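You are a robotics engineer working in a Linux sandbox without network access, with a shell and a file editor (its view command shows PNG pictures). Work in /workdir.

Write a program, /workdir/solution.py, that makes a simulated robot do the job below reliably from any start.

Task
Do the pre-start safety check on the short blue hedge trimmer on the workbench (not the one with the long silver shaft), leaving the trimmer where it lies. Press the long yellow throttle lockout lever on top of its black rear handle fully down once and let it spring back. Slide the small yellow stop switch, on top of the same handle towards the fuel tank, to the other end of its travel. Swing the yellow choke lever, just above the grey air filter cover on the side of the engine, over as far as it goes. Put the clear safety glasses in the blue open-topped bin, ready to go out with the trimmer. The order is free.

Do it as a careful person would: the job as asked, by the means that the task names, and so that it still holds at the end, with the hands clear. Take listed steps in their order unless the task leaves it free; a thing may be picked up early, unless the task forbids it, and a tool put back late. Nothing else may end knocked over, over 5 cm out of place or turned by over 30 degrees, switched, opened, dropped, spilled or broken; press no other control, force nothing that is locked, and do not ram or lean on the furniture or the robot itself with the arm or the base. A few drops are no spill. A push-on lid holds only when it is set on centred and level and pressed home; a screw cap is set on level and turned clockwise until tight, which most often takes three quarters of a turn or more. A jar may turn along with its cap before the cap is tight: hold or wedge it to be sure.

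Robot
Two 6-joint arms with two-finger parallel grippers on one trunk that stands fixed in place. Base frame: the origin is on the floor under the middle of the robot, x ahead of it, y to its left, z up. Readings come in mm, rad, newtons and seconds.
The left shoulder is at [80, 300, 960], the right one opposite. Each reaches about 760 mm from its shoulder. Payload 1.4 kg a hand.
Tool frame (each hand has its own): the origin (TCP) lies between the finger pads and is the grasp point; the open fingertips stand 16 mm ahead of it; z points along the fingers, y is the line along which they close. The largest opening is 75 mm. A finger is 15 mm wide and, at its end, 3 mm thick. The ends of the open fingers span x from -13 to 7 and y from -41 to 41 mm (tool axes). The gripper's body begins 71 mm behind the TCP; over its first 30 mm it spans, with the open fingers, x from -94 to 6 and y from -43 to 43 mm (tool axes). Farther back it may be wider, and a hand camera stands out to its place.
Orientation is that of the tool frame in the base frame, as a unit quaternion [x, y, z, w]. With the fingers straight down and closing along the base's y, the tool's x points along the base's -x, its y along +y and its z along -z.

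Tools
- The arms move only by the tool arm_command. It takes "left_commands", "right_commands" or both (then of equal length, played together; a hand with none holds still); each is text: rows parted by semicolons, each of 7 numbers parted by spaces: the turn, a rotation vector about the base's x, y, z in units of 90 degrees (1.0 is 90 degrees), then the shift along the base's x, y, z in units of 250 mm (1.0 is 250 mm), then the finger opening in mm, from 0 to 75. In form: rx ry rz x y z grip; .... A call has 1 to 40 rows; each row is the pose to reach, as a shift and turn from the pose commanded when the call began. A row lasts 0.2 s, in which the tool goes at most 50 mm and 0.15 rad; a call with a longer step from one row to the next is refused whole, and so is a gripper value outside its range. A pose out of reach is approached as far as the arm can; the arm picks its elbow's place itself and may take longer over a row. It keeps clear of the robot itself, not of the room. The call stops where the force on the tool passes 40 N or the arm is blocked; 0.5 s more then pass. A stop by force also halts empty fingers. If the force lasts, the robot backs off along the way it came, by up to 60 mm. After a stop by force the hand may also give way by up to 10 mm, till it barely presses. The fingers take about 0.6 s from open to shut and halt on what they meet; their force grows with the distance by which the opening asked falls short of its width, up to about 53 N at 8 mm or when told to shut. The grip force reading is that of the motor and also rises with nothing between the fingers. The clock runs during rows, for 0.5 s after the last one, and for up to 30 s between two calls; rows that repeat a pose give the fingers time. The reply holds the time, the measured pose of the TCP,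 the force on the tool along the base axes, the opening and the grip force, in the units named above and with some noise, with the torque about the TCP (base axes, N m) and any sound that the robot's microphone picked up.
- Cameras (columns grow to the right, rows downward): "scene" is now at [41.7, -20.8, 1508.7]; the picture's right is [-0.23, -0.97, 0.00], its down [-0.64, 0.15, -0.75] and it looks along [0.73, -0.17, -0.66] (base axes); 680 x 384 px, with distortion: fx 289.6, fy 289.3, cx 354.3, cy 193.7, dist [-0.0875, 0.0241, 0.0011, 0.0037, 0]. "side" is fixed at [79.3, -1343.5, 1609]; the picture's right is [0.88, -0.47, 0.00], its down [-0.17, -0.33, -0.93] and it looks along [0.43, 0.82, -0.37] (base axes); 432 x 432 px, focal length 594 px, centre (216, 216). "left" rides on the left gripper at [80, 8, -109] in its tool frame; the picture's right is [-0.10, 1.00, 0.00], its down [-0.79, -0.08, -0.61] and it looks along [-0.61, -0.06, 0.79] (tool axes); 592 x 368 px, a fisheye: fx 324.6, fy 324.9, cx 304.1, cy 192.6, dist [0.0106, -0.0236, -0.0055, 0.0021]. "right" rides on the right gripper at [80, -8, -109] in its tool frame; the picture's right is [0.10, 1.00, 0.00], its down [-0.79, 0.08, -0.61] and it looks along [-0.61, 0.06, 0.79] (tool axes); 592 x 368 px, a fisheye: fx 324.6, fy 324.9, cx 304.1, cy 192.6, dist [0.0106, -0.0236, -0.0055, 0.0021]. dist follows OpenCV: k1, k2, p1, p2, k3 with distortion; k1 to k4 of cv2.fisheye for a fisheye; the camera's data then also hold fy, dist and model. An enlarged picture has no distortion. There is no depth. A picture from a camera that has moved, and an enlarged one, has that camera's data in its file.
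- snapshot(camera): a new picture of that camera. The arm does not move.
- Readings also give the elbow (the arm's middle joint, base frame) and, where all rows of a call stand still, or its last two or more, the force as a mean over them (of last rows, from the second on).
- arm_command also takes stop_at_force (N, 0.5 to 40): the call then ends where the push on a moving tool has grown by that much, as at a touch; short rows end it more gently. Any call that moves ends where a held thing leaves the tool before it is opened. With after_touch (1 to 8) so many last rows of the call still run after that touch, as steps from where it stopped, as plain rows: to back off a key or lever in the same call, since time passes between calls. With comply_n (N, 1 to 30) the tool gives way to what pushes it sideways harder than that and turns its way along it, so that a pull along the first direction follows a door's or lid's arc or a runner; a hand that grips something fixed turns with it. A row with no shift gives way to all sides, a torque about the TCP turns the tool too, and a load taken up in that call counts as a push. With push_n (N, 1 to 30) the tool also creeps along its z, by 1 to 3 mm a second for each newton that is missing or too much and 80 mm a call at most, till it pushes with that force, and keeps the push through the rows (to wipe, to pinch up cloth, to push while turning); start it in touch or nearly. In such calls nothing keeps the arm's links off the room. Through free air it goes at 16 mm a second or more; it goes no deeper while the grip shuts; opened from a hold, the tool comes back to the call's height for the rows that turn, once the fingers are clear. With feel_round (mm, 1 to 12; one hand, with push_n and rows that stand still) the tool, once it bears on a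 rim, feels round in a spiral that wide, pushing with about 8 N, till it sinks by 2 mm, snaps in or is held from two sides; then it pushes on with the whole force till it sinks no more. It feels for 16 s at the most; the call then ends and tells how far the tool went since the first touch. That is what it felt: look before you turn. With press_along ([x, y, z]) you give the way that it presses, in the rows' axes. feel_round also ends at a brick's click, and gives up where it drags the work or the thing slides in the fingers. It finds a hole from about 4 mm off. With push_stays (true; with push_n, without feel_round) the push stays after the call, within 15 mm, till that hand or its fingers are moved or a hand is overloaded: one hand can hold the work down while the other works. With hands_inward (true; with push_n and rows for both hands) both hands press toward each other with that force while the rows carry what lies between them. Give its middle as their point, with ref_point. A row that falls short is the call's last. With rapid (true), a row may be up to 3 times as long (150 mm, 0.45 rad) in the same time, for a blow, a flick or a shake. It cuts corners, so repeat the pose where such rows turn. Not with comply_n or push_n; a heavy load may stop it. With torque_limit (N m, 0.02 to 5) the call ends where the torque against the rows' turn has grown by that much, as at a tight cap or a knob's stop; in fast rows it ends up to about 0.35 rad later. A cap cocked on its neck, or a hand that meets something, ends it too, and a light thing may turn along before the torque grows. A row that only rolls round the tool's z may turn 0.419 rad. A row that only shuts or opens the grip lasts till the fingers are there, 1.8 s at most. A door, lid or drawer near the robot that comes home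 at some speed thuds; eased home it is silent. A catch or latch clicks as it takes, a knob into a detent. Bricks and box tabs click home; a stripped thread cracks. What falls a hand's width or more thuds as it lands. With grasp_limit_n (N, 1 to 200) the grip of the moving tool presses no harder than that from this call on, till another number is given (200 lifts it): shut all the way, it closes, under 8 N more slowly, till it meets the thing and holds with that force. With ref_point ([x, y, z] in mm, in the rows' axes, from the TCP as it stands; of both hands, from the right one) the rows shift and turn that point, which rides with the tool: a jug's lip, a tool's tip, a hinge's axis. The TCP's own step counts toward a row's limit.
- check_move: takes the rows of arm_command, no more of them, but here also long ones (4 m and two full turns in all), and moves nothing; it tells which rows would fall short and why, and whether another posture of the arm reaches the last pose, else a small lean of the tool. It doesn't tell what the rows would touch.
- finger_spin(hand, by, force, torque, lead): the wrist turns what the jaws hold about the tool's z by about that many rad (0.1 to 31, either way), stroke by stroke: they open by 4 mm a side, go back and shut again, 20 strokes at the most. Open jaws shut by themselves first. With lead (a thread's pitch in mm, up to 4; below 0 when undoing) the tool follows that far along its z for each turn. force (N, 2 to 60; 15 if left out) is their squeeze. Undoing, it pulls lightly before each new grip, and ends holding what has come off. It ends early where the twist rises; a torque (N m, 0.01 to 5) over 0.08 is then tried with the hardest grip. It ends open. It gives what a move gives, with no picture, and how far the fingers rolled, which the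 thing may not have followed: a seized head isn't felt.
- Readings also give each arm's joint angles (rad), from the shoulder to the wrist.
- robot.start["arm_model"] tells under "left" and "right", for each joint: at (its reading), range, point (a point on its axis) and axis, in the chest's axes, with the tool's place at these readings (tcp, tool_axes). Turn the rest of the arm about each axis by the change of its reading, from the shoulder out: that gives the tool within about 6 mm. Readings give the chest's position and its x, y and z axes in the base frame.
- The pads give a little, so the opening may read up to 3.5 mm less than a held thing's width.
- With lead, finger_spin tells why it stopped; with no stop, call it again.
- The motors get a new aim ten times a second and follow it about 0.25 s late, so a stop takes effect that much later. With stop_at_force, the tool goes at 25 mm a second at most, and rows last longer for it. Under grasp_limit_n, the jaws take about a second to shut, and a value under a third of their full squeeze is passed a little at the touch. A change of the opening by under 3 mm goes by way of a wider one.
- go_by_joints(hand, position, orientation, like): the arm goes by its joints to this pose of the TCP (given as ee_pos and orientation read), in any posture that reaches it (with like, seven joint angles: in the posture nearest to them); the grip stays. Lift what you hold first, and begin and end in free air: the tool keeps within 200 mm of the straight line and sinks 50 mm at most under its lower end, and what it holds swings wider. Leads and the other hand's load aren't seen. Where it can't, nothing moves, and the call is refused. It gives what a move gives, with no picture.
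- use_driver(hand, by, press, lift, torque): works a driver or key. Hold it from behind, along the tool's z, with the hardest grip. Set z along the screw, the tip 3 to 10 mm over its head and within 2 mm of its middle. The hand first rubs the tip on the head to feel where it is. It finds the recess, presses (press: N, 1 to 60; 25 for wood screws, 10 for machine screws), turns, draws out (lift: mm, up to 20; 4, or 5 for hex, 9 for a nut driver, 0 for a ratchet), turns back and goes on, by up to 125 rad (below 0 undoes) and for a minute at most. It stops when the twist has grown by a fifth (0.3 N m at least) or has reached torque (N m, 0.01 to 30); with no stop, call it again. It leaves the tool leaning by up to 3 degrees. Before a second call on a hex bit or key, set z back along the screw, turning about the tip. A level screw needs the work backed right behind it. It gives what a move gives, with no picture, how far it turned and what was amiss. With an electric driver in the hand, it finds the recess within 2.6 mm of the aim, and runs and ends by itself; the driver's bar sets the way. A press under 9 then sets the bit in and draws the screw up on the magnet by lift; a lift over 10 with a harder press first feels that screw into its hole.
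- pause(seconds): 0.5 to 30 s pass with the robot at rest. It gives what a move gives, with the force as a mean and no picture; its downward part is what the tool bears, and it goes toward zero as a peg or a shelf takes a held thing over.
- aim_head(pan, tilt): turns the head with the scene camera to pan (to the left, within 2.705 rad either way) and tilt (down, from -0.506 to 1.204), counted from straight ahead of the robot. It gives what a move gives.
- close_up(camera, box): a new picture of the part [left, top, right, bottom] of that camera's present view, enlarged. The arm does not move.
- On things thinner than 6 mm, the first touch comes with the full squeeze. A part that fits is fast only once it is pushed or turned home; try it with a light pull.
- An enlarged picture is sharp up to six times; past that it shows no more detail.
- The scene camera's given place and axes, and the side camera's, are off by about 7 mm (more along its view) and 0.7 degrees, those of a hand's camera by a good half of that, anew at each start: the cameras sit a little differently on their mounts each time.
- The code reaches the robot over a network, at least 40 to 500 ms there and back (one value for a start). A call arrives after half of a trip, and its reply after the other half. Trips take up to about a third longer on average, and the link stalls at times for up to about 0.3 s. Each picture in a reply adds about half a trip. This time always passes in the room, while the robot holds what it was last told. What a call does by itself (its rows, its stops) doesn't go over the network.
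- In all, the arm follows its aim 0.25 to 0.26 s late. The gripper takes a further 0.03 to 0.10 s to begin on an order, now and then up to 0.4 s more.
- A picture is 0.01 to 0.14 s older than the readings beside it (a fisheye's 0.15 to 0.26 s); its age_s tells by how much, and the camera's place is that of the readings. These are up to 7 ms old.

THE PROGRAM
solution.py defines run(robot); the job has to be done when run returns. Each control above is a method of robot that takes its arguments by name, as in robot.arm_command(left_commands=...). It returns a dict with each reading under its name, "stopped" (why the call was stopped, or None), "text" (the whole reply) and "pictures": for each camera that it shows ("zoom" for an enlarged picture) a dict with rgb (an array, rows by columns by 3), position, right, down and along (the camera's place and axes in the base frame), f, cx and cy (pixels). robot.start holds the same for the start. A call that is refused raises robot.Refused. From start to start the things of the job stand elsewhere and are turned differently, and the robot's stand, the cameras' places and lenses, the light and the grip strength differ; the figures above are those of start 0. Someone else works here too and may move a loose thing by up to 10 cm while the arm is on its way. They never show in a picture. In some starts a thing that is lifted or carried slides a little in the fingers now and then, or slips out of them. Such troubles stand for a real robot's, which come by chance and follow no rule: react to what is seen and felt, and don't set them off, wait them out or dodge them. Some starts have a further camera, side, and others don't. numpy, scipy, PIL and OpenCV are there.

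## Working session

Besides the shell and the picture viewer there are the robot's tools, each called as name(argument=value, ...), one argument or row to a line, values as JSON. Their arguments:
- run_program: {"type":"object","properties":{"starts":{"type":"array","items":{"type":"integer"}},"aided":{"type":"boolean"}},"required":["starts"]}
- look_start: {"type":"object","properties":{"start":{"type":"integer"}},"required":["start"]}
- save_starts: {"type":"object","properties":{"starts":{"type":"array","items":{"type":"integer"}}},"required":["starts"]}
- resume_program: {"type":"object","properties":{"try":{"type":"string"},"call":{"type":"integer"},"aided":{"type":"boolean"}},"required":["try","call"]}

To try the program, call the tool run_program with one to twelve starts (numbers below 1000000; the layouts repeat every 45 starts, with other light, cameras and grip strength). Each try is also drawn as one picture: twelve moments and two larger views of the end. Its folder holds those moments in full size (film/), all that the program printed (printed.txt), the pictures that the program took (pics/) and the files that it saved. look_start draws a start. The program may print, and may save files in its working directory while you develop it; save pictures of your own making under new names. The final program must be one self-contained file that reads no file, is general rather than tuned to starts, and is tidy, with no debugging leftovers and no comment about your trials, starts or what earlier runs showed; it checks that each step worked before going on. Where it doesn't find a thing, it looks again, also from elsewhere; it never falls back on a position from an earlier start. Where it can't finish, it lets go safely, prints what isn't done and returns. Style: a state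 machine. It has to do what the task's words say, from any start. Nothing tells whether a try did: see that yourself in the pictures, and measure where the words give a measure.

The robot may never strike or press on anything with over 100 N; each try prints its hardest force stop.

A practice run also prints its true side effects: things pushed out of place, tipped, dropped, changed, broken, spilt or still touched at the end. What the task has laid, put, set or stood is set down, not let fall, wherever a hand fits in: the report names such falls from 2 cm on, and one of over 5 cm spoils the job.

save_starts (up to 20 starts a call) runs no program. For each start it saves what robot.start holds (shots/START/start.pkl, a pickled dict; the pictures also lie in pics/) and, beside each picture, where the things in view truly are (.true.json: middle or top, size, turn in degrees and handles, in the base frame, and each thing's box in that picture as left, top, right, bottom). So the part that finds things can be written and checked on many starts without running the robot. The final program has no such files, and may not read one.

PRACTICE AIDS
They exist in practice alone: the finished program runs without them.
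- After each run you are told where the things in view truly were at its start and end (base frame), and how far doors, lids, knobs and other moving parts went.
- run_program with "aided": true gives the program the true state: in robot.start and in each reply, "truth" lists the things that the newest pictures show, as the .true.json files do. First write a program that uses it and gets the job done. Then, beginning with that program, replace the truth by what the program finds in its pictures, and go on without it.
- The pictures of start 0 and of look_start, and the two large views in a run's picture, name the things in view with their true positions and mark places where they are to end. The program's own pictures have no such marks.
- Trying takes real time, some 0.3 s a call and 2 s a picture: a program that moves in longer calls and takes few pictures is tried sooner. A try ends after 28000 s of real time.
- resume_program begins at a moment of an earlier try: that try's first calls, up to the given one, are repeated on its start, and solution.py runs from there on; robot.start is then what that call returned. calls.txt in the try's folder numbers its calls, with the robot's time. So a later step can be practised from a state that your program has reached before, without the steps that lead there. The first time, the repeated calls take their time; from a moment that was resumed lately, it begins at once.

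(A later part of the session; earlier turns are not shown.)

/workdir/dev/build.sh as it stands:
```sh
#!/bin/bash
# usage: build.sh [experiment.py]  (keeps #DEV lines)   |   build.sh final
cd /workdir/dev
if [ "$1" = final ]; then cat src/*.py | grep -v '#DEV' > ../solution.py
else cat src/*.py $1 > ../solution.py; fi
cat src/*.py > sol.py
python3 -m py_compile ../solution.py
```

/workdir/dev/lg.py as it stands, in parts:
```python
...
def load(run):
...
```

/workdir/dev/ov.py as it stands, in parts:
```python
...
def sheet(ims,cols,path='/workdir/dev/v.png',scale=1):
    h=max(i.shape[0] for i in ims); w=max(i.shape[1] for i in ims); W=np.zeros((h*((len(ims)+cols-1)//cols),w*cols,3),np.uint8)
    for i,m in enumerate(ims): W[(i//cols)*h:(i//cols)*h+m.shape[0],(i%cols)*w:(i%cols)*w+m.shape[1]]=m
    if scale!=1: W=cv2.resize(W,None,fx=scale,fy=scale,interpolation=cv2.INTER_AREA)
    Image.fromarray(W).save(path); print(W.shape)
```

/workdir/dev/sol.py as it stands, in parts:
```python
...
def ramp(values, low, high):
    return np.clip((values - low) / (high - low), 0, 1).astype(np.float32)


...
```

```bash
cd /workdir/dev; cat src/50_job.py src/90_dev.py; cat xg.py xc.py
```

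```text
# ---------------------------------------------------------------- the job

class Job:
    """A state machine: each state is a method that returns the next one, or None at the end."""

    TASKS = {"glasses": "putting the safety glasses in the bin", "lever": "pressing the throttle lockout lever",
             "switch": "sliding the stop switch", "choke": "swinging the choke lever"}
    TRIES = 5        # for each task
    PATIENCE = 16    # troubles in all

    def __init__(self, robot):
        self.robot = robot
        self.arms = [Arm(robot, side) for side in ("left", "right")]
        self.head = Head(robot)
        self.things = self.trimmer, self.bin, self.glasses = Trimmer(), Bin(), Glasses()
        self.rng = np.random.default_rng(0)
        self.done = dict.fromkeys(self.TASKS, False)
        self.tries, self.troubles = collections.Counter(), 0
        self.sighted = {}       # where each thing was found
        self.arm = None         # the arm at work
        self.load = None        # the glasses' pose in its tool frame, while it holds them
        self.taken_at = None    # where it picked them up
        self.release = None     # where in the bin's frame it is to let them go

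    # ---- states

    def stow(self):
        """Brings the hands up from in front of the bench."""
        self.trimmer.pose = self.trimmer.guess(self.head.view)
        for arm in self.arms:
            x, y, z = arm.pose.p
            arm.move(Pose(arm.pose.R, [x - 15, y, max(z, BENCH_Z + 90)]))
            arm.play(arm.path((arm.posture_at(arm.pose)[0], *FOLDED)))
        return self.survey

    def survey(self):
        """Rests the arms, finds the trimmer and reads how its switch and choke stand."""
        for arm in self.arms:
            self.clear_view(arm)
        self.arm = None
        self.head.face(self.work_area().mean(0))
        if not self.find(self.trimmer, self.wide_views()):
            raise Trouble("the trimmer could not be found")
        self.done.update({name: self.trimmer.states[name] > 0.91 for name in ("switch", "choke")})
        return self.next_task

    def next_task(self):
        states = {"glasses": self.find_glasses, "lever": self.press_lever,
                  "switch": self.slide_switch, "choke": self.swing_choke}
        for task, state in states.items():
            if not self.done[task] and self.tries[task] < self.TRIES:
                self.tries[task] += 1
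                note("TASK", task, self.tries[task])  #DEV
                return state
        return self.finish

    def find_glasses(self):
        self.glasses.pose = None
        if not self.find(self.bin, self.wide_views()):
            raise Trouble("the bin could not be found")
        if self.find(self.glasses, self.close_views()) and not self.bin.holds(self.glasses.pose(GLASSES_MIDDLE)):
            return self.pick_glasses
        return self.inspect_bin

    def pick_glasses(self):
        glasses, arm = self.glasses, self.take_up(self.arm_near(self.bin))
        hand, load, self.release = plan_transfer(arm, self.room(glasses), glasses.pose, self.bin.pose, self.rng)
        self.travel(arm, arm.posture_at(glasses.pose @ hand.backed(STAND_OFF)), PINCH_GAP)
        self.look(glasses, hand.p, 24)
        self.bring(glasses, hand.backed(32), vec(6, 3, 3))
        self.bring(glasses, hand, vec(5, 3, 3), step=10)
        arm.set_fingers(0, 15)
        note("gap", arm.gap)  #DEV
        if arm.gap < EMPTY_GAP:
            raise Trouble("the fingers missed the glasses")
        arm.trail, self.load, self.taken_at = [], load, arm.pose
        arm.move(arm.raised(arm.pose, 55), step=15)
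        self.check_load(arm.look())
        return self.carry_glasses

    def carry_glasses(self):
        """Takes the glasses to where the hand has a good view of the bin, and makes sure where that stands."""
        arm = self.arm
        hover = arm.posture_at(self.over_bin(160))
        postures = arm.posture_at(self.viewpoints(self.bin.pose(BIN_MIDDLE), range(20, 70, 8), (260, 300, 340, 400),
                                                  span(30, 15), span(90, 30)))
        self.travel(arm, postures[norm(postures - hover).argmin()])
        self.check_load(self.look(self.bin, BIN_MIDDLE, 110))
        self.aim_release(0.7)
        return self.place_glasses

    def place_glasses(self):
        arm = self.arm
        self.travel(arm, arm.posture_at(self.over_bin(150)))
        for height in (150, 90, 45):
            arm.move(self.over_bin(height), step=15)
            arm.mark()
            view = arm.look()
            self.check_load(view)
            if self.bin.track(view, BIN_MIDDLE):
                self.aim_release(0.2)
        self.let_go(self.over_bin(-5))
        arm.retrace()
        return self.inspect_bin

    def inspect_bin(self):
        arm = self.take_up(self.arm_near(self.bin))
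        poses = self.viewpoints(self.bin.pose(BIN_MIDDLE), range(30, 90, 8), (260, 320, 400), span(45, 15), span(90, 45))
        self.travel(arm, arm.posture_at(max(poses, key=lambda pose: self.bin.floor_seen(pose(HAND_CAMERA)))), 75)
        self.done["glasses"] = self.bin.shows_contents(self.look(self.bin, BIN_MIDDLE, 30))
        note(GLASSES_TRUE())  #DEV
        if not self.done["glasses"]:
            raise Trouble("the glasses are not seen in the bin")
        return self.next_task

    def press_lever(self):
        arm, trimmer = self.approach("lever", LEVER_GAP), self.trimmer
        for force in (12, 25):
            arm.set_fingers(0, force)
            self.done["lever"] = abs(arm.gap - HANDLE_GAP) < 4 and not trimmer.lever_is_up(arm.look())
            note("gap", arm.gap, self.done["lever"], TRUE())  #DEV
            if self.done["lever"]:
                break
        arm.set_fingers(LEVER_GAP)
        arm.retrace()
        if not self.done["lever"]:
            raise Trouble("the lockout lever did not go all the way down")
        if not trimmer.lever_is_up(self.look(trimmer, PARTS["lever"][0].mean(0), 8)):
            raise Trouble("the lockout lever was not seen to spring back")
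        return self.next_task

    def slide_switch(self):
        arm, trimmer = self.approach("switch", SWITCH_GAP), self.trimmer
        arm.set_fingers(0, 10)
        note("gap", arm.gap)  #DEV
        arm.set_fingers(SWITCH_GAP - 6)
        arm.retrace()
        view = self.look(trimmer, PARTS["switch"][0].mean(0), 8, unsure=["switch"])
        trimmer.states["switch"] = trimmer.state_of(view, "switch")
        self.done["switch"] = trimmer.states["switch"] > 0.8
        if not self.done["switch"]:
            raise Trouble("the stop switch did not go all the way")
        return self.next_task

    def swing_choke(self):
        """Leans the finger on the lever's end and draws it outwards at an even height; the survey checks it."""
        arm, frame = self.approach("choke", CHOKE_GAP), self.trimmer.pose
        del arm.trail[1:]    # straight out afterwards, so as not to brush the lever back
        hooked = arm.pose.turned(rotation(np.radians(8) * frame.R[:, 0]), arm.pose(RIGHT_TIP))
        arm.move(hooked.shifted((30 - 12 * self.trimmer.states["choke"]) * frame.R[:, 1]), step=6)
        for x in range(-68, -97, -3):
            tip = frame.local(arm.pose(RIGHT_TIP))
            note("  push", tip.round(), arm.force.round())  #DEV
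            push = np.clip([x - tip[0], 2, CHOKE_HEIGHT - tip[2]], [-5, 0, -3], [0, 2, 1])
            arm.move(arm.pose.shifted(frame.R @ push))
        arm.retrace()
        return self.survey

    def recover(self):
        """Lets go safely and backs away."""
        if self.arm:
            if not self.load and self.arm.grip == 0:
                self.arm.set_fingers(min(75, self.arm.gap + 18))
            self.arm.retrace()
            if self.load:
                self.put_back()
        return self.survey if self.troubles < self.PATIENCE else self.finish

    def finish(self):
        if self.arm:
            self.travel(self.arm, self.arm.rests[0])
        return None

    def state_after(self, trouble):
        print(f"Trouble: {trouble}.")
        note("TROUBLE", trouble)  #DEV
        self.troubles += 1
        return self.recover if self.troubles < self.PATIENCE + 3 else None

    def report(self):
        undone = [words for task, words in self.TASKS.items() if not self.done[task]]
        print(f"Not done: {'; '.join(undone)}." if undone else "The whole job is done.")

    # ---- looking round

    def find(self, thing, views):
        if any(thing.search(view, self.head) for view in views):
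            self.sighted[thing] = thing.pose
            return True
        return False

    def work_area(self):
        """Points round the trimmer and what lies near it, which the head should be able to see."""
        return self.trimmer.pose(grid_of([-200, 0], np.linspace(-650, 200, 8), [40]))

    def wide_views(self):
        yield self.head.view
        for heading in (0, -45, 45, -80, 80):
            yield self.head.face(turn("z", heading) @ [650, 0, BENCH_Z])

    def close_views(self):
        """Enlarged views of the bench, starting from between the trimmer and the bin."""
        middle = (self.trimmer.pose.p + self.bin.pose.p) / 2 - 120 * self.trimmer.pose.R[:, 0]
        for offset in sorted(grid_of([0, 250], span(700, 350), [0]), key=norm):
            yield self.head.zoom(middle + self.trimmer.pose.R @ offset, 620)

    def viewpoints(self, point, rises, distances, turns=(0,), rolls=(0,)):
        """Poses in free air and easy reach from which the hand's camera shows the point beyond the fingertips."""
        arm, (rise, distance, aside, roll) = self.arm, grid_of(rises, distances, turns, rolls).T
        sight = tool_axes(bearing(point - arm.base) + aside, rise, roll)
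        axes = sight @ turn("y", 20)
        poses = Pose(axes, point - distance[:, None] * sight[:, :, 2] - axes @ HAND_CAMERA)
        poses = poses[(arm.ease(poses) > 8) & (self.leeways(arm, poses).min(0) > 45)]
        if not len(poses.p):
            raise Trouble("there is no place for the hand to look from")
        return poses

    # ---- moving about

    def room(self, *without):
        return [BENCH] + [(thing.pose, thing.boxes) for thing in self.things
                          if thing.pose and thing not in without]

    def leeways(self, arm, poses):
        """How near the arm and its load come to each thing (rows) at each of the poses (columns)."""
        laden = arm is self.arm and self.load
        centres, radii = arm.spheres(poses, 0 if laden else max(arm.gap, 40))
        if laden:
            centres, radii = np.hstack([centres, poses(self.load(GLASSES))]), np.r_[radii, np.full(len(GLASSES), 2)]
        room = self.room(self.bin, self.glasses if laden else None)
        room += [(self.bin.pose, BIN_BLOCK)] if self.bin.pose else []
        return np.array([clearance([item], centres, radii) for item in room])

    def travel(self, arm, posture, grip=None):
        """To the posture, by that one of several ways which best keeps clear of things."""
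        ends = np.array([arm.posture_at(arm.pose), posture], float)
        if not np.isfinite(ends).all():
            raise Trouble(f"the place is out of the {arm.side} arm's reach")
        ways = [[*(ends - np.outer(lifts, np.eye(6)[1])), posture] for lifts in grid_of(*[[0, 8, 16, 28]] * 2)]
        if not self.load:
            ways += [[(ends[1, 0], *FOLDED), posture], [*[(swing, *FOLDED) for swing in ends[:, 0]], posture]]

        def cost(path):
            return (np.maximum(60 - self.leeways(arm, path), 0) ** 2).sum() + 60 * len(path.p)

        best = min((arm.path(*way) for way in ways), key=cost)
        note("  travel", arm.side, len(best.p), self.leeways(arm, best).min(1).round())  #DEV
        arm.play(best, grip)

    def clear_view(self, arm):
        """Rests the arm where it hides least of the work from the head."""
        sights = np.linspace(self.head.view.eye, self.work_area(), 25)

        def hiding(posture):
            pose, joints = arm.forward(vec(*posture))
            links = np.vstack([np.linspace(arm.base, joints[0], 4), arm.spheres(pose, 0)[0][::3]])
            return self.leeways(arm, pose).min() < 50, (norm(sights[:, :, None] - links).min((0, 2)) < 90).sum()

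        self.rest(arm, min(arm.rests, key=hiding))

    def rest(self, arm, posture):
        if np.abs(arm.posture_at(arm.pose) - posture).max() > 5:
            self.travel(arm, posture)

    def arm_near(self, thing):
        return min(self.arms, key=lambda arm: norm(thing.pose.p - arm.base))

    def take_up(self, arm):
        """Makes this the arm at work and folds the other one aside."""
        if arm is not self.arm:
            other, = set(self.arms) - {arm}
            self.rest(other, other.rests[0])
            self.arm = arm
            ARM[0] = arm  #DEV
        if arm.camera_shift is None:
            self.calibrate(arm)
        return arm

    def calibrate(self, arm):
        """Holds the open hand up against the ceiling to find where its camera sits."""
        for swing in (0, 25, -25):
            self.travel(arm, (self.trimmer.pose.yaw + swing, *RAISED), 75)
            picture = self.robot.close_up(camera=arm.side, box=[174, 20, 434, 280])["pictures"]["zoom"]
            shift = camera_shift(View(picture), arm.pose, arm.gap)
            note("shift", arm.side, shift if shift is None else shift.round(1))  #DEV
            if shift is not None and norm(shift) < 20:
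                arm.camera_shift = shift
                return
        raise Trouble(f"the {arm.side} camera does not show the fingertips")

    # ---- working by the hand's camera

    def look(self, thing, target, reach=0, **options):
        view = self.arm.look()
        if not thing.track(view, target, reach, **options):
            raise Trouble(f"the {thing.name} could not be recognised from the hand")
        return view

    def bring(self, thing, goal, tolerance, step=15):
        """Brings the hand to a pose in the thing's frame, correcting by sight."""
        arm, strain = self.arm, np.zeros(3)

        def error(pose):
            return goal(TIP) - thing.pose.local(pose(TIP))

        arm.mark()
        for attempt in range(15):
            before = norm(error(arm.pose))
            pose = arm.pointing_at(thing.pose(goal(TIP)))
            if attempt == 0 or (np.abs(error(pose)) > 0.8 * tolerance).any():
                pose = thing.pose @ goal
            arm.move(pose, step=step)
            strain = strain + error(arm.pose) if norm(error(arm.pose)) > 0.7 * before else np.zeros(3)
            if attempt > 2: note("   err", error(arm.pose).round(1))  #DEV
            if norm(strain) > 14:
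                break
            if attempt % 3 == 2 or (np.abs(error(arm.pose)) < 0.8 * tolerance).all():
                self.look(thing, goal(TIP))
                if (np.abs(error(arm.pose)) < tolerance).all():
                    return
        raise Trouble(f"the hand could not be lined up with the {thing.name}")

    def approach(self, control, grip):
        """Takes the arm that reaches the control best along its route; returns that arm."""
        trimmer, (route_of, skews) = self.trimmer, ROUTES[control]

        def comfort(option):
            arm, skew = option
            ease = min(arm.ease(self.sighted[trimmer] @ pose) for pose, _ in route_of(skew))
            return min(ease, 12) - abs(skew) / 3 + (arm is self.arm)

        arm, skew = max(itertools.product(self.arms, skews), key=comfort)
        note(control, arm.side, skew, round(comfort((arm, skew))))  #DEV
        route = route_of(skew)
        target = route[-1][0](TIP)
        if norm(self.take_up(arm).pose.p - trimmer.pose(target)) > 160:
            trimmer.pose, middle = self.sighted[trimmer], target * [1, 0.75, 0.85]
            poses = self.viewpoints(trimmer.pose(middle), (20, 10, 30), (330, 380, 290, 450))
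            self.travel(arm, arm.posture_at(poses[0]), grip)
            self.look(trimmer, middle, 45)
        self.travel(arm, arm.posture_at(trimmer.pose @ route[0][0]), grip)
        self.look(trimmer, target, 15)
        for pose, tolerance in route[1:]:
            self.bring(trimmer, pose, tolerance, step=max(6, min(15, norm(trimmer.pose(pose.p) - arm.pose.p) / 3)))
        return arm

    def check_load(self, view):
        """Makes sure that the glasses are still held, and sees how they sit in the fingers."""
        arm = self.arm
        note("  load", arm.gap, GLASSES_TRUE())  #DEV
        if arm.gap < EMPTY_GAP:
            self.load, self.glasses.pose = None, None
            raise Trouble("the glasses slipped out of the fingers")
        self.glasses.pose = arm.pose @ self.load
        hidden = behind_boxes(self.bin.pose.local(view.eye), self.bin.pose.local(self.glasses.pose(GLASSES)), BIN_BOXES)
        if hidden.mean() < 0.1 and self.glasses.track_held(view, arm.pose):
            self.load = arm.pose.inverse() @ self.glasses.pose

    def over_bin(self, height):
        return self.arm.raised(self.bin.pose @ self.release, height)

    def aim_release(self, freedom):
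        """Adapts the release to where the bin has just been seen and to how the glasses sit.

        The bin looks tilted by as much as the hand is; the hand's way to it is not."""
        arm, seen = self.arm, self.bin.pose @ self.release
        upright = turn("z", self.sighted[self.bin].yaw) @ self.bin.pose.R.T
        self.bin.pose = self.bin.pose.shifted(seen.turned(upright, arm.pose.p).p - seen.p)
        room = [(self.bin.pose, np.vstack([BIN_BOXES, GROUND])), (self.trimmer.pose, TRIMMER_BOXES)]
        self.release, cost = improve_placing(arm, room, self.bin.pose, self.release, self.load, self.rng,
                                             np.geomspace(freedom, 0.1, 10))
        note("replan", round(cost), describe(arm, room, None, self.bin.pose, self.load.inverse(), self.load, self.release))  #DEV

    def let_go(self, pose):
        """Sets the glasses down there, and feels just above them that they do not hang on a finger."""
        arm = self.arm
        for way_out in (arm.raised(pose, 40), pose.backed(40), arm.raised(pose.backed(45), 10)):
            arm.move(pose, step=8)
            note("release", (pose.p - arm.pose.p).round(1), arm.gap, arm.force); self.bin.track(arm.look(), BIN_MIDDLE); note(GLASSES_TRUE())  #DEV
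            arm.set_fingers(RELEASE_GAP)
            arm.move(way_out, step=10)
            arm.set_fingers(0, 15)
            note("gap", arm.gap)  #DEV
            if arm.gap < EMPTY_GAP:
                break
        self.load, self.glasses.pose = None, None

    def put_back(self):
        arm = self.arm
        self.travel(arm, arm.posture_at(arm.raised(self.taken_at, 55)))
        self.let_go(self.taken_at)
        arm.move(arm.raised(arm.pose, 40), step=15)


def run(robot):
    job = Job(robot)
    state = job.stow
    while state:
        try:
            state = state()
        except (Trouble, robot.Refused) as trouble:
            state = job.state_after(trouble)
    job.report()
import pickle  #DEV
LOG = []; LAST = {}; ARM = [None]  #DEV
def note(*a):  #DEV
    if __name__ == "sol": print(*a)  #DEV
    else:  #DEV
        with open("notes.txt", "a") as f: print(*a, file=f)  #DEV
def TRUE():  #DEV
    return {t["name"].split()[-2]: t.get("now") for t in LAST.get("truth", []) if t["name"].split()[-2] in ("lockout", "stop", "choke", "throttle")}  #DEV
def describe(arm, room, G, B, hand, load, rel):  #DEV
    pts = rel(load(GLASSES)); lean = np.degrees(norm(rotvec_of((hand @ load).R)))  #DEV
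    return f"x={hand.p[0]:.0f} dip={np.degrees(np.arcsin(-load.R[2, 2])):.0f} fwd={load(GLASSES_MIDDLE)[0]:.0f} lean={lean:.0f} q={G and arm.posture_at(G @ hand).round().astype(int).tolist()} -> fall={rel(load(GLASSES_MIDDLE))[2] - 28:.0f} low={pts[:, 2].min() - 3:.0f} tilt={np.degrees(np.arccos((rel @ load).R[2, 2])):.0f} roll={elevation(rel.R[:, 1]):.0f} clear={clearance(room, *arm.spheres(B @ rel, RELEASE_GAP)):.0f} q={arm.posture_at(B @ rel).round().astype(int).tolist()}"  #DEV
def log(thing, view, pose, text, found, **more):  #DEV
    arm = ARM[0] if view.fisheye else None; extra = ""  #DEV
    if arm and thing.pose is not None:  #DEV
        d = thing.pose.inverse() @ pose; tip = pose.local(arm.pose(TIP))  #DEV
        extra = f"j={norm(d(tip) - tip):.0f}/{np.degrees(norm(rotvec_of(d.R))):.0f} tip={tip.round().astype(int)} gap={arm.gap:.0f}"  #DEV
    else: extra = f"{pose.p.round().astype(int)} {pose.yaw:.0f}"  #DEV
    note(f" L{len(LOG)} {thing.name[0]} {text}{'' if found else ' LOST'} {extra}", *(TRUE().values() if thing.name == 'trimmer' else ()))  #DEV
    LOG.append(dict(name=thing.name, view={k: (cv2.imencode('.png', v.astype(np.uint8))[1] if k in ('rgb', 'blind') else v) for k, v in view.__dict__.items() if 'edges' not in k}, pose=(pose.R, pose.p), prior=thing.pose and (thing.pose.R, thing.pose.p), tool=arm and (arm.pose.R, arm.pose.p), gap=arm and arm.gap, states=dict(getattr(thing, 'states', {})), truth=LAST.get("truth"), found=found, **more))  #DEV
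    if __name__ != "sol":  #DEV
        with open(f"log{(len(LOG) - 1) // 40}.pkl", "ab") as f: pickle.dump(LOG[-1], f)  #DEV
    LOG[-1] = None  #DEV
def GLASSES_TRUE(): return [(t["centre"], t.get("yaw"), t.get("tilt"), t.get("foot_top_z")) for t in LAST["truth"] if t["name"] in ("safety glasses", "parts bin")]  #DEV
Job.TASKS = {"glasses": "glasses"}
_init = Job.__init__
def __init__(self, robot):
    _init(self, robot); self.tries.update(lever=9, switch=9, choke=9); self.done["lever"] = True
Job.__init__ = __init__


def run(robot):
    job = Job(robot); job.tries.update(glasses=9, lever=9, switch=9, choke=3)
    state = job.stow
    while state:
        try: state = state()
        except (Trouble, robot.Refused) as trouble: state = job.state_after(trouble)
        if job.trimmer.states["choke"] > 0.72 and state == job.next_task: break
    view = job.head.zoom(job.trimmer.pose([0, -60, 100]), 340); job.trimmer.track(view, vec(0, -60, 100)); job.trimmer.state_of(view, "choke")
```

```bash
cd /workdir/dev; for f in bh.py lh.py gs.py sm.py pl1.py lg.py lay.py; do echo "=== $f"; cat $f; done; ls /workdir; ls /workdir/tries 2>/dev/null | tail -30; nproc
```

```text
=== bh.py
from lg import *
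import glob,time
ims=[]; A=[]
for r in sorted(glob.glob('/workdir/runs/03[01]_*')+glob.glob('/workdir/runs/028_*')):
    r=r.split('/')[-1]; L=load(r); out=[]; S=None
    for i,d in enumerate(L):
        if d['name']=='bin' and not d['T'] and d['found']: S=grounded(d['v'],d['P'],np.zeros((1,3)))
        if d['name']=='bin' and d['T'] and d['gap']<15 and d['gap']>1:
            v=d['v']; reach=d['reach'] or 20; t0=time.time()
            P,o,sh=Bin.fit(v,S,reach,span(reach/4,12)); tip=d['T'](TIP)*[1,1,0]+[0,0,960]; ok=o>.7 and sh>.4
            out.append(f"{i}:{o*100:.0f}/{sh*100:.0f}"+(f"j{norm(P.local(tip)-S.local(tip)):.0f}" if ok else 'L'))
            if ok: S=P
            if f'{r[-2:]}:{i}' in sys.argv[1:]: ims.append(cv2.resize(picture(d,P=P),(494,307),interpolation=cv2.INTER_AREA))
    print(r[9:],*out)
if ims: sheet(ims,3)
=== lh.py
from lg import *
ims=[]; cache={}
for a in sys.argv[1:]:
    run,i=a.split(':'); run=run.replace('_','_start'); L=cache.setdefault(run,None) or load(run); cache[run]=L
    for i in i.split(','):
        im=picture(L[int(i)]); im=cv2.resize(im,(494,307),interpolation=cv2.INTER_AREA); cv2.putText(im,run[9:]+':'+i,(5,20),0,.6,(255,255,0),2); ims.append(im)
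sheet(ims,3)
=== gs.py
import sys,glob,re
# glasses summary: plan, tracking, release
for d in sorted(sum((glob.glob(f'/workdir/runs/{a}') for a in sys.argv[1:]),[])):
    N=open(d+'/notes.txt').read().split('\n'); out=[]
    for l in N:
        l=re.sub(r'\s+',' ',l).strip().replace('. ',' ').replace('.]',']').replace('.0,',',').replace('.0]',']').replace('[ ','[')
        if l.startswith('TASK lever'): break
        if l.startswith('plan'): out.append(re.sub(r' q=\[[^]]*\]','',l[l.index('x='):]))
        elif l.startswith('replan'): out.append('F'+re.search(r'fall=(\S+)',l)[1])
        elif re.match(r'L\d+ [gb] .*j=',l): out.append(re.sub(r' tip=.*','',l).replace(' j=','j').replace(' 0.','.'))
        elif re.match(r'TROUBLE|~~|!!|release|gap',l): out.append(l[:80])
        elif l.startswith('[(['): m=re.match(r'\[\(\[\S+ \S+ (\S+)\], \S+ (\S+), \[(\S+),',l); out.append(f'z{m[1]} t{m[2]} low{m[3]}')
    print(d.split('/')[-1],' | '.join(out))
=== sm.py
import sys,glob,re
for d in sorted(glob.glob(f'/workdir/runs/{sys.argv[1]}_*')):
    try: N=open(d+'/notes.txt').read().split('\n')
    except: print(d,'no notes'); continue
    print('==',d.split('/')[-1],open(d+'/calls.txt').read().split('\n')[-2][:14])
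    out=[]
    for l in N:
        l=re.sub(r'\s+',' ',l).strip().replace('. ',' ').replace('.]',']').replace('.0,',',').replace('.0]',']')
        if l.startswith('plan'): out.append(re.sub(r' q=\[[^]]*\]','',l[l.index('x='):]))
        elif re.match(r'TROUBLE|~~|!!|pale',l) or 'LOST' in l: out.append(l[:90])
        elif l.startswith('TASK') and not l.endswith(' 1'): out.append(l)
        elif l.startswith('gap'): out.append(' '.join(l.split()[:2]))
        elif re.match(r'(switch|choke) \d',l): out.append(l[0]+l.split()[1])
        elif re.match(r'(switch|choke|lever) [lr]',l): out.append(l[0].upper()+l.split()[1][0]+l.split()[2])
    print(' | '.join(out))
=== pl1.py
from pl0 import tr,Rb,tp,time,sys
from sol import *
for s in map(int,sys.argv[1:]) if sys.argv[1:] else range(45):
    t0=time.time(); T=tr.truth(s); r=Rb(); r.start=tr.start(s); o,R,yaw=tr.frame(T); P=Pose(R,o); G=tp(T['safety glasses']); B=tp(T['parts bin'])
    print(s,end=' ')
    try: plan_transfer(Arm(r,'right'),[BENCH,(P,TRIMMER_BOXES),(B,BIN_BOXES)],G,B,np.random.default_rng(0))
    except Trouble as e: print(e)
    if sys.argv[1:]: print(round(time.time()-t0,1))
=== lg.py
from ov import *
import pickle,sys
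def load(run):
    L=[]
    import glob
    for path in sorted(glob.glob(f'/workdir/runs/{run}/log*.pkl')):
      with open(path,'rb') as f:
        while True:
            try: L.append(pickle.load(f))
            except EOFError: break
    if isinstance(L[0],list): L=L[0]
    for d in L:
        v=View.__new__(View); v.__dict__.update(d['view']); v.rgb,v.blind=[cv2.imdecode(a,-1) if a.ndim==1 else a for a in (v.rgb,v.blind)]; v.rgb=v.rgb.astype(np.float32); d['v']=v; d['P']=Pose(*d['pose']); d['T']=d['tool'] and Pose(*d['tool'])
        d['tr']={t['name'].replace('short hedge trimmer ',''):t for t in d.get('truth') or [] if isinstance(t,dict)}
    return L
def picture(d,k=1,P=None):
    v=d['v']; P=P or d['P']; n=d.get('name','trimmer')
    if n=='trimmer': im=draw(v,P,None,d['states'],k=k)
    elif n=='bin': im=draw(v,P,bin_cues(v,P,4),k=k,extra=[(P(bin_outline(v,P)[0]),(255,0,0))])
    else: im=draw(v,P,k=k,extra=[(P(GLASSES_LINES),(255,0,0))])
    b=cv2.resize(v.blind,None,fx=k,fy=k); im[cv2.morphologyEx(b,cv2.MORPH_GRADIENT,np.ones((2,2)))>0]=(0,255,255)
    return im[::-1,::-1].copy() if v.fisheye else im
if __name__=='__main__':
    L=load(sys.argv[1]); ims=[]
    for i in map(int,sys.argv[2:]):
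        im=picture(L[i]); cv2.putText(im,str(i),(5,20),0,.7,(255,255,0),2); ims.append(im)
    sheet(ims,3)
=== lay.py
from pl0 import *
for s in range(45):
    T=tr.truth(s); o,R,yaw=tr.frame(T); P=Pose(R,o); G=tp(T['safety glasses']); B=tp(T['parts bin']); st=tr.start(s)
    g=P.inverse()@G; b=P.inverse()@B; base=vec(60,-300,0)
    print(s,'T',o[:2].round(),round(yaw),'| G',G.p[:2].round(),round(G.yaw),'r',round(norm((G.p-base)[:2])),'rel',round(G.yaw-bearing(G.p-base)),'| B',B.p[:2].round(),round(B.yaw),'r',round(norm((B.p-base)[:2])),'rel',round(B.yaw-bearing(B.p-base)),'| inT',g.p[:2].round(),b.p[:2].round(), 'side' in st['pictures'])
__pycache__
dev
pics
runs
shots
solution.py
start0
2
```

View /workdir/start0/pics/000_scene.png

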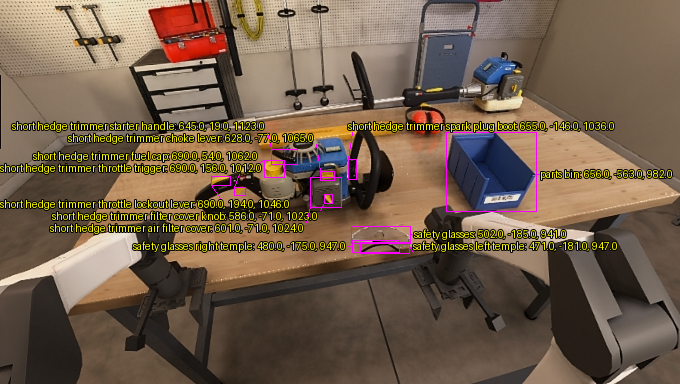

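```bash
cd /workdir/dev; cat ov.py pl0.py truth.py | head -120; ./build.sh; time python3 bh.py
```

```text
from sol import *
from PIL import Image
def draw(view,pose,cues=None,states=None,k=2,rot=False,extra=()):
    im=cv2.resize(view.rgb.astype(np.uint8),None,fx=k,fy=k,interpolation=cv2.INTER_CUBIC)
    def dot(p,c,r=1):
        if np.abs(p).max()<1e4: cv2.circle(im,tuple(((p+.5)*k-.5).round().astype(int).tolist()),r,c,-1)
    if states is not None:
        for n,(c,r) in PARTS.items():
            P,N=outline(view,pose,part_corners(n,states.get(n,0)))
            for p in view.project(pose(P))+N*(r*view.pixels_per_mm(pose(P)))[:,None]: dot(p,(255,0,255))
        for p in view.project(pose(SCREWS[:,:3])): dot(p,(255,0,0),2)
    if cues is not None and len(cues):
        for c in cues:
            p=view.project(pose(c[:3])); q=p+c[3:5]*(c[5]-p@c[3:5]); cv2.line(im,tuple(((p+.5)*k-.5).round().astype(int).tolist()),tuple(((q+.5)*k-.5).round().astype(int).tolist()),(0,255,0),1); dot(p,(0,255,0))
    for P,c in extra:
        for p in view.project(P): dot(p,c)
    return im[::-1,::-1] if rot else im
def sheet(ims,cols,path='/workdir/dev/v.png',scale=1):
    h=max(i.shape[0] for i in ims); w=max(i.shape[1] for i in ims); W=np.zeros((h*((len(ims)+cols-1)//cols),w*cols,3),np.uint8)
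    for i,m in enumerate(ims): W[(i//cols)*h:(i//cols)*h+m.shape[0],(i%cols)*w:(i%cols)*w+m.shape[1]]=m
    if scale!=1: W=cv2.resize(W,None,fx=scale,fy=scale,interpolation=cv2.INTER_AREA)
    Image.fromarray(W).save(path); print(W.shape)
from sol import *
import truth as tr, time, sys
class Rb: pass
def tp(t): return Pose(turn('z',t['yaw']),[*t['centre'][:2],920])
def clearance(obst,centres,radii):
    return np.min([(box_distance(P.local(centres),B)-radii).min(-1) for P,B in obst],0)
def lens_grasps(xs=(0,30,45,54)):
    out=[]
    for x in sorted({*xs,*[-x for x in xs]}):
        k=np.argmin(np.abs(BROW[:,0]-x)); p,t=BROW[k,:3],BROW[k,3:]
        for flip in (0,180):
            for dip in (45,60,75,90,105,120,135):
                R=tool_axes(bearing(t)+flip,dip); out.append((Pose(R,vec(p[0],p[1],34)),(round(p[0]),flip,dip)))
    return out
rng=np.random.default_rng(0)
def hand_poses(arm,B,obst,N=60000):
    az=bearing(B.p-arm.base)-B.yaw
    tips=rng.uniform([-62,-110,15],[62,105,130],(N,3)); 
    R=turn('z',az)@turn('y',rng.uniform(95,195,N))@turn('x',rng.uniform(-55,55,N))@turn('z',rng.uniform(-112,112,N))
    H=at_tip(R,tips); H=H[arm.ease(B@H)>6][:12000]
    c=clearance(obst,*arm.spheres(B@H,20)); return H[c>6],c[c>6]
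if __name__=='__main__':
  for s in map(int,sys.argv[1:]) if sys.argv[1:] else range(45):
    t0=time.time(); T=tr.truth(s); r=Rb(); r.start=tr.start(s); o,R,yaw=tr.frame(T); P=Pose(R,o); G=tp(T['safety glasses']); B=tp(T['parts bin'])
    obst=[(P,TRIMMER_BOXES),(P,vec([-245,700,-1200,900,-40,0])),(B,BIN_BOXES)]; arm=Arm(r,'right')
    H,c=hand_poses(arm,B,obst); best=[]
    for g,tag in lens_grasps():
      for lean in (0,20,-20):
        gl=g.turned(rotation(np.radians(lean)*np.cross(UP,g.R[:,1])),g.p); pose=G@gl
        if arm.ease(pose)<6 or arm.ease(pose.backed(70))<0 or clearance(obst,*arm.spheres(pose,22))<8: continue
        pts=H(g.local(np.vstack([GLASSES,GLASSES_MIDDLE]))); ok=(np.abs(pts[...,0]).max(1)<66)&(np.abs(pts[...,1]).max(1)<107)&(pts[...,2].min(1)>-2)
        if ok.any(): i=np.flatnonzero(ok)[pts[ok,-1,2].argmin()]; best.append((round(pts[i,-1,2]-BIN_FLOOR-25),round(pts[i,:,2].min()-3),tag,lean,arm.posture_at(B@H[i]).round().astype(int).tolist()))
        break
    best.sort(); print(s,len(c),len(best),best[:1],[b[0] for b in best if b[3]==0][:1],round(time.time()-t0,1))
import pickle,json,numpy as np,glob
def truth(s):
    T={}
    for f in glob.glob(f'/workdir/shots/{s}/pics/*.true.json'):
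        for t in json.load(open(f))['things']: T[t['name'].replace('short hedge trimmer ','')]=t
    return T
def frame(T):
    c=T['choke lever']; l=T['throttle lockout lever']
    ax=-np.array(l['axis']); yaw=np.arctan2(ax[1],ax[0])
    R=np.array([[np.cos(yaw),-np.sin(yaw),0],[np.sin(yaw),np.cos(yaw),0],[0,0,1]])
    o=np.array(l['pivot'])-R@np.array([0,105,126])
    return o,R,np.degrees(yaw)
def start(s): return pickle.load(open(f'/workdir/shots/{s}/start.pkl','rb'))
68 10:77/77j11 13:67/53L 15:79/78j23 16:97/20L 17:94/30L
69 15:77/83j21 18:9/0L 19:86/83j23 20:99/0L 21:95/0L
73 9:82/86j13 12:60/27L 13:83/47j3 14:99/30L 15:98/20L
76 9:76/84j9 12:85/23L 13:75/47j4 14:99/23L 15:94/0L
81 8:87/83j16 11:93/81j5 13:89/76j7 14:80/69j13 15:75/67j35
89 9:82/57j27 12:82/46j47 14:86/63j7 16:79/62j7 17:69/33L
46 11:74/57j30 14:93/85j13 16:90/85j7 17:95/92j5 18:98/63j6
48 8:73/70j11 11:84/83j10 13:89/87j6 15:87/53j7 16:89/30L
49 8:78/70j27 11:82/77j5 13:85/90j6 14:95/83j3 15:100/53j2
51 8:66/63L 11:77/53j18 12:79/88j4 13:92/67j3 14:97/40L
53 14:78/59j14 17:83/87j18 19:83/73j3 22:85/47j9 23:88/43j18
54 16:86/82j36 20:91/83j6 22:84/83j4 24:89/63j11 25:53/43L
55 8:90/83j10 11:83/83j11 13:91/90j3 14:87/60j6 15:54/47L
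56 9:84/83j10 12:81/70j9 14:86/77j4 16:88/77j4 17:89/33L
57 9:81/74j10 13:83/90j21 15:85/87j4 17:92/83j3 18:95/67j7
58 34:81/74j32 37:86/77j16 38:84/75j4 39:93/86j13 40:97/67j8
59 8:88/94j6 11:72/70j7 13:89/67j3 15:94/57j26 16:89/20L
61 8:84/86j30 11:83/60j3 13:83/57j1 15:87/53j7 16:90/20L
62 8:84/73j17 11:94/97j7 13:94/73j6 15:88/57j2 16:51/0L 17:79/23L 18:55/23L
64 18:89/84j14 21:89/79j11 24:91/87j8 25:94/77j7 26:98/20L
65 8:73/46j20 9:0/0L 18:81/59j21 21:75/83j9 22:78/73j3 23:95/53j9 24:99/27L
66 9:79/70j26 12:87/80j2 14:81/63j6 16:88/50j4 17:92/0L
67 8:80/63j32 11:80/60j23 13:86/53j2 15:90/50j12 16:91/23L
70 9:73/63j14 12:85/73j22 13:88/87j6 14:98/77j5 15:99/53j19
71 10:75/59j7 13:89/80j7 16:93/77j6 19:78/43j7 20:47/0L 21:49/30L 22:76/37L
72 8:81/91j8 11:70/67j6 13:86/63j3 15:89/57j37 16:87/23L
real	0m46.482s
user	0m45.917s
sys	0m0.253s
```

```bash
cd /workdir/dev; python3 bh.py 81:13 81:14 81:15 89:9 89:12 89:14 51:8 51:11 68:13 65:8 65:9 69:18 | tail -1
```

```text
(1228, 1482, 3)
```

View /workdir/dev/v.png

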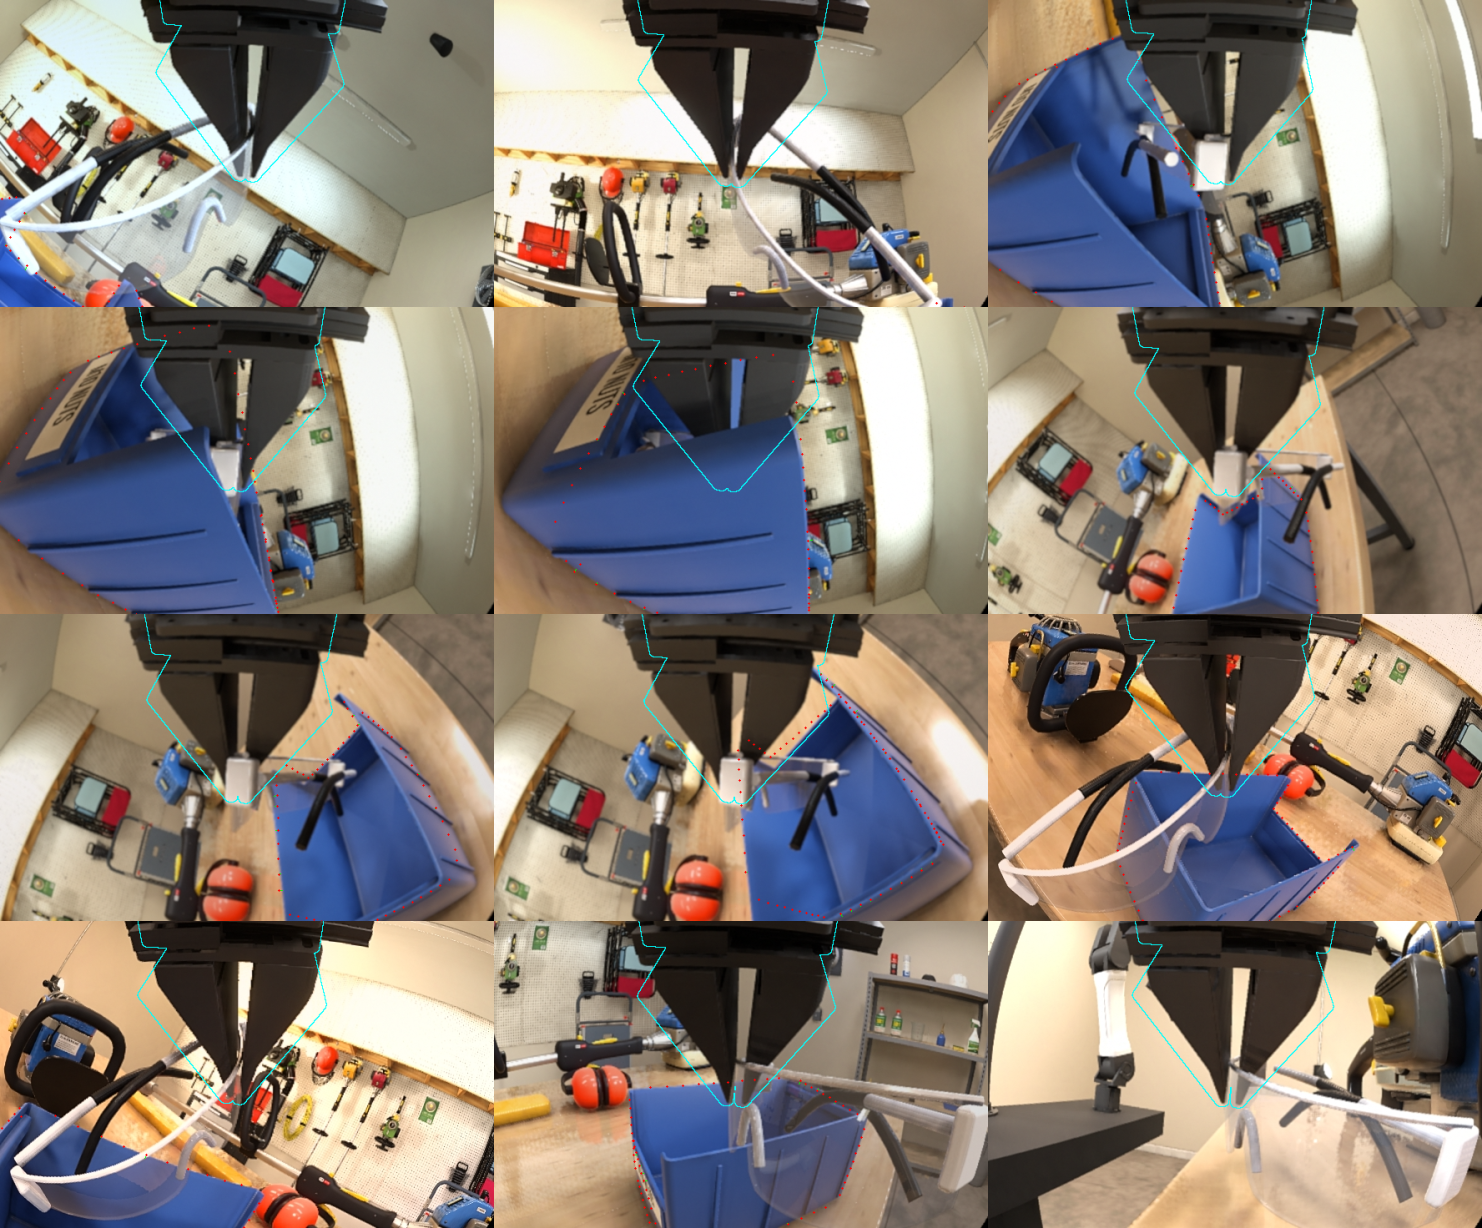

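```bash
cd /workdir/dev; cat > bm.py <<'EOF'
from lg import *
import glob
ims=[]
for a in sys.argv[1:]:
    r,i=a.split(':'); r=sorted(glob.glob(f'/workdir/runs/*_start{r}'))[-1].split('/')[-1]; d=load(r)[int(i)]; v=d['v']
    R,G,B=np.moveaxis(v.rgb,-1,0); q=(B-R)/(B+15)
    col=cv2.applyColorMap((ramp(q,-.2,.4)*255).astype(np.uint8),cv2.COLORMAP_JET)[...,::-1]
    for im in (v.rgb.astype(np.uint8),col): ims.append(cv2.resize(im[::-1,::-1],(370,230),interpolation=cv2.INTER_AREA))
sheet(ims,4)
EOF
python3 bm.py 89:12 89:9 51:8 65:8 68:13 72:11 46:11 70:9
```

```text
(920, 1480, 3)
```

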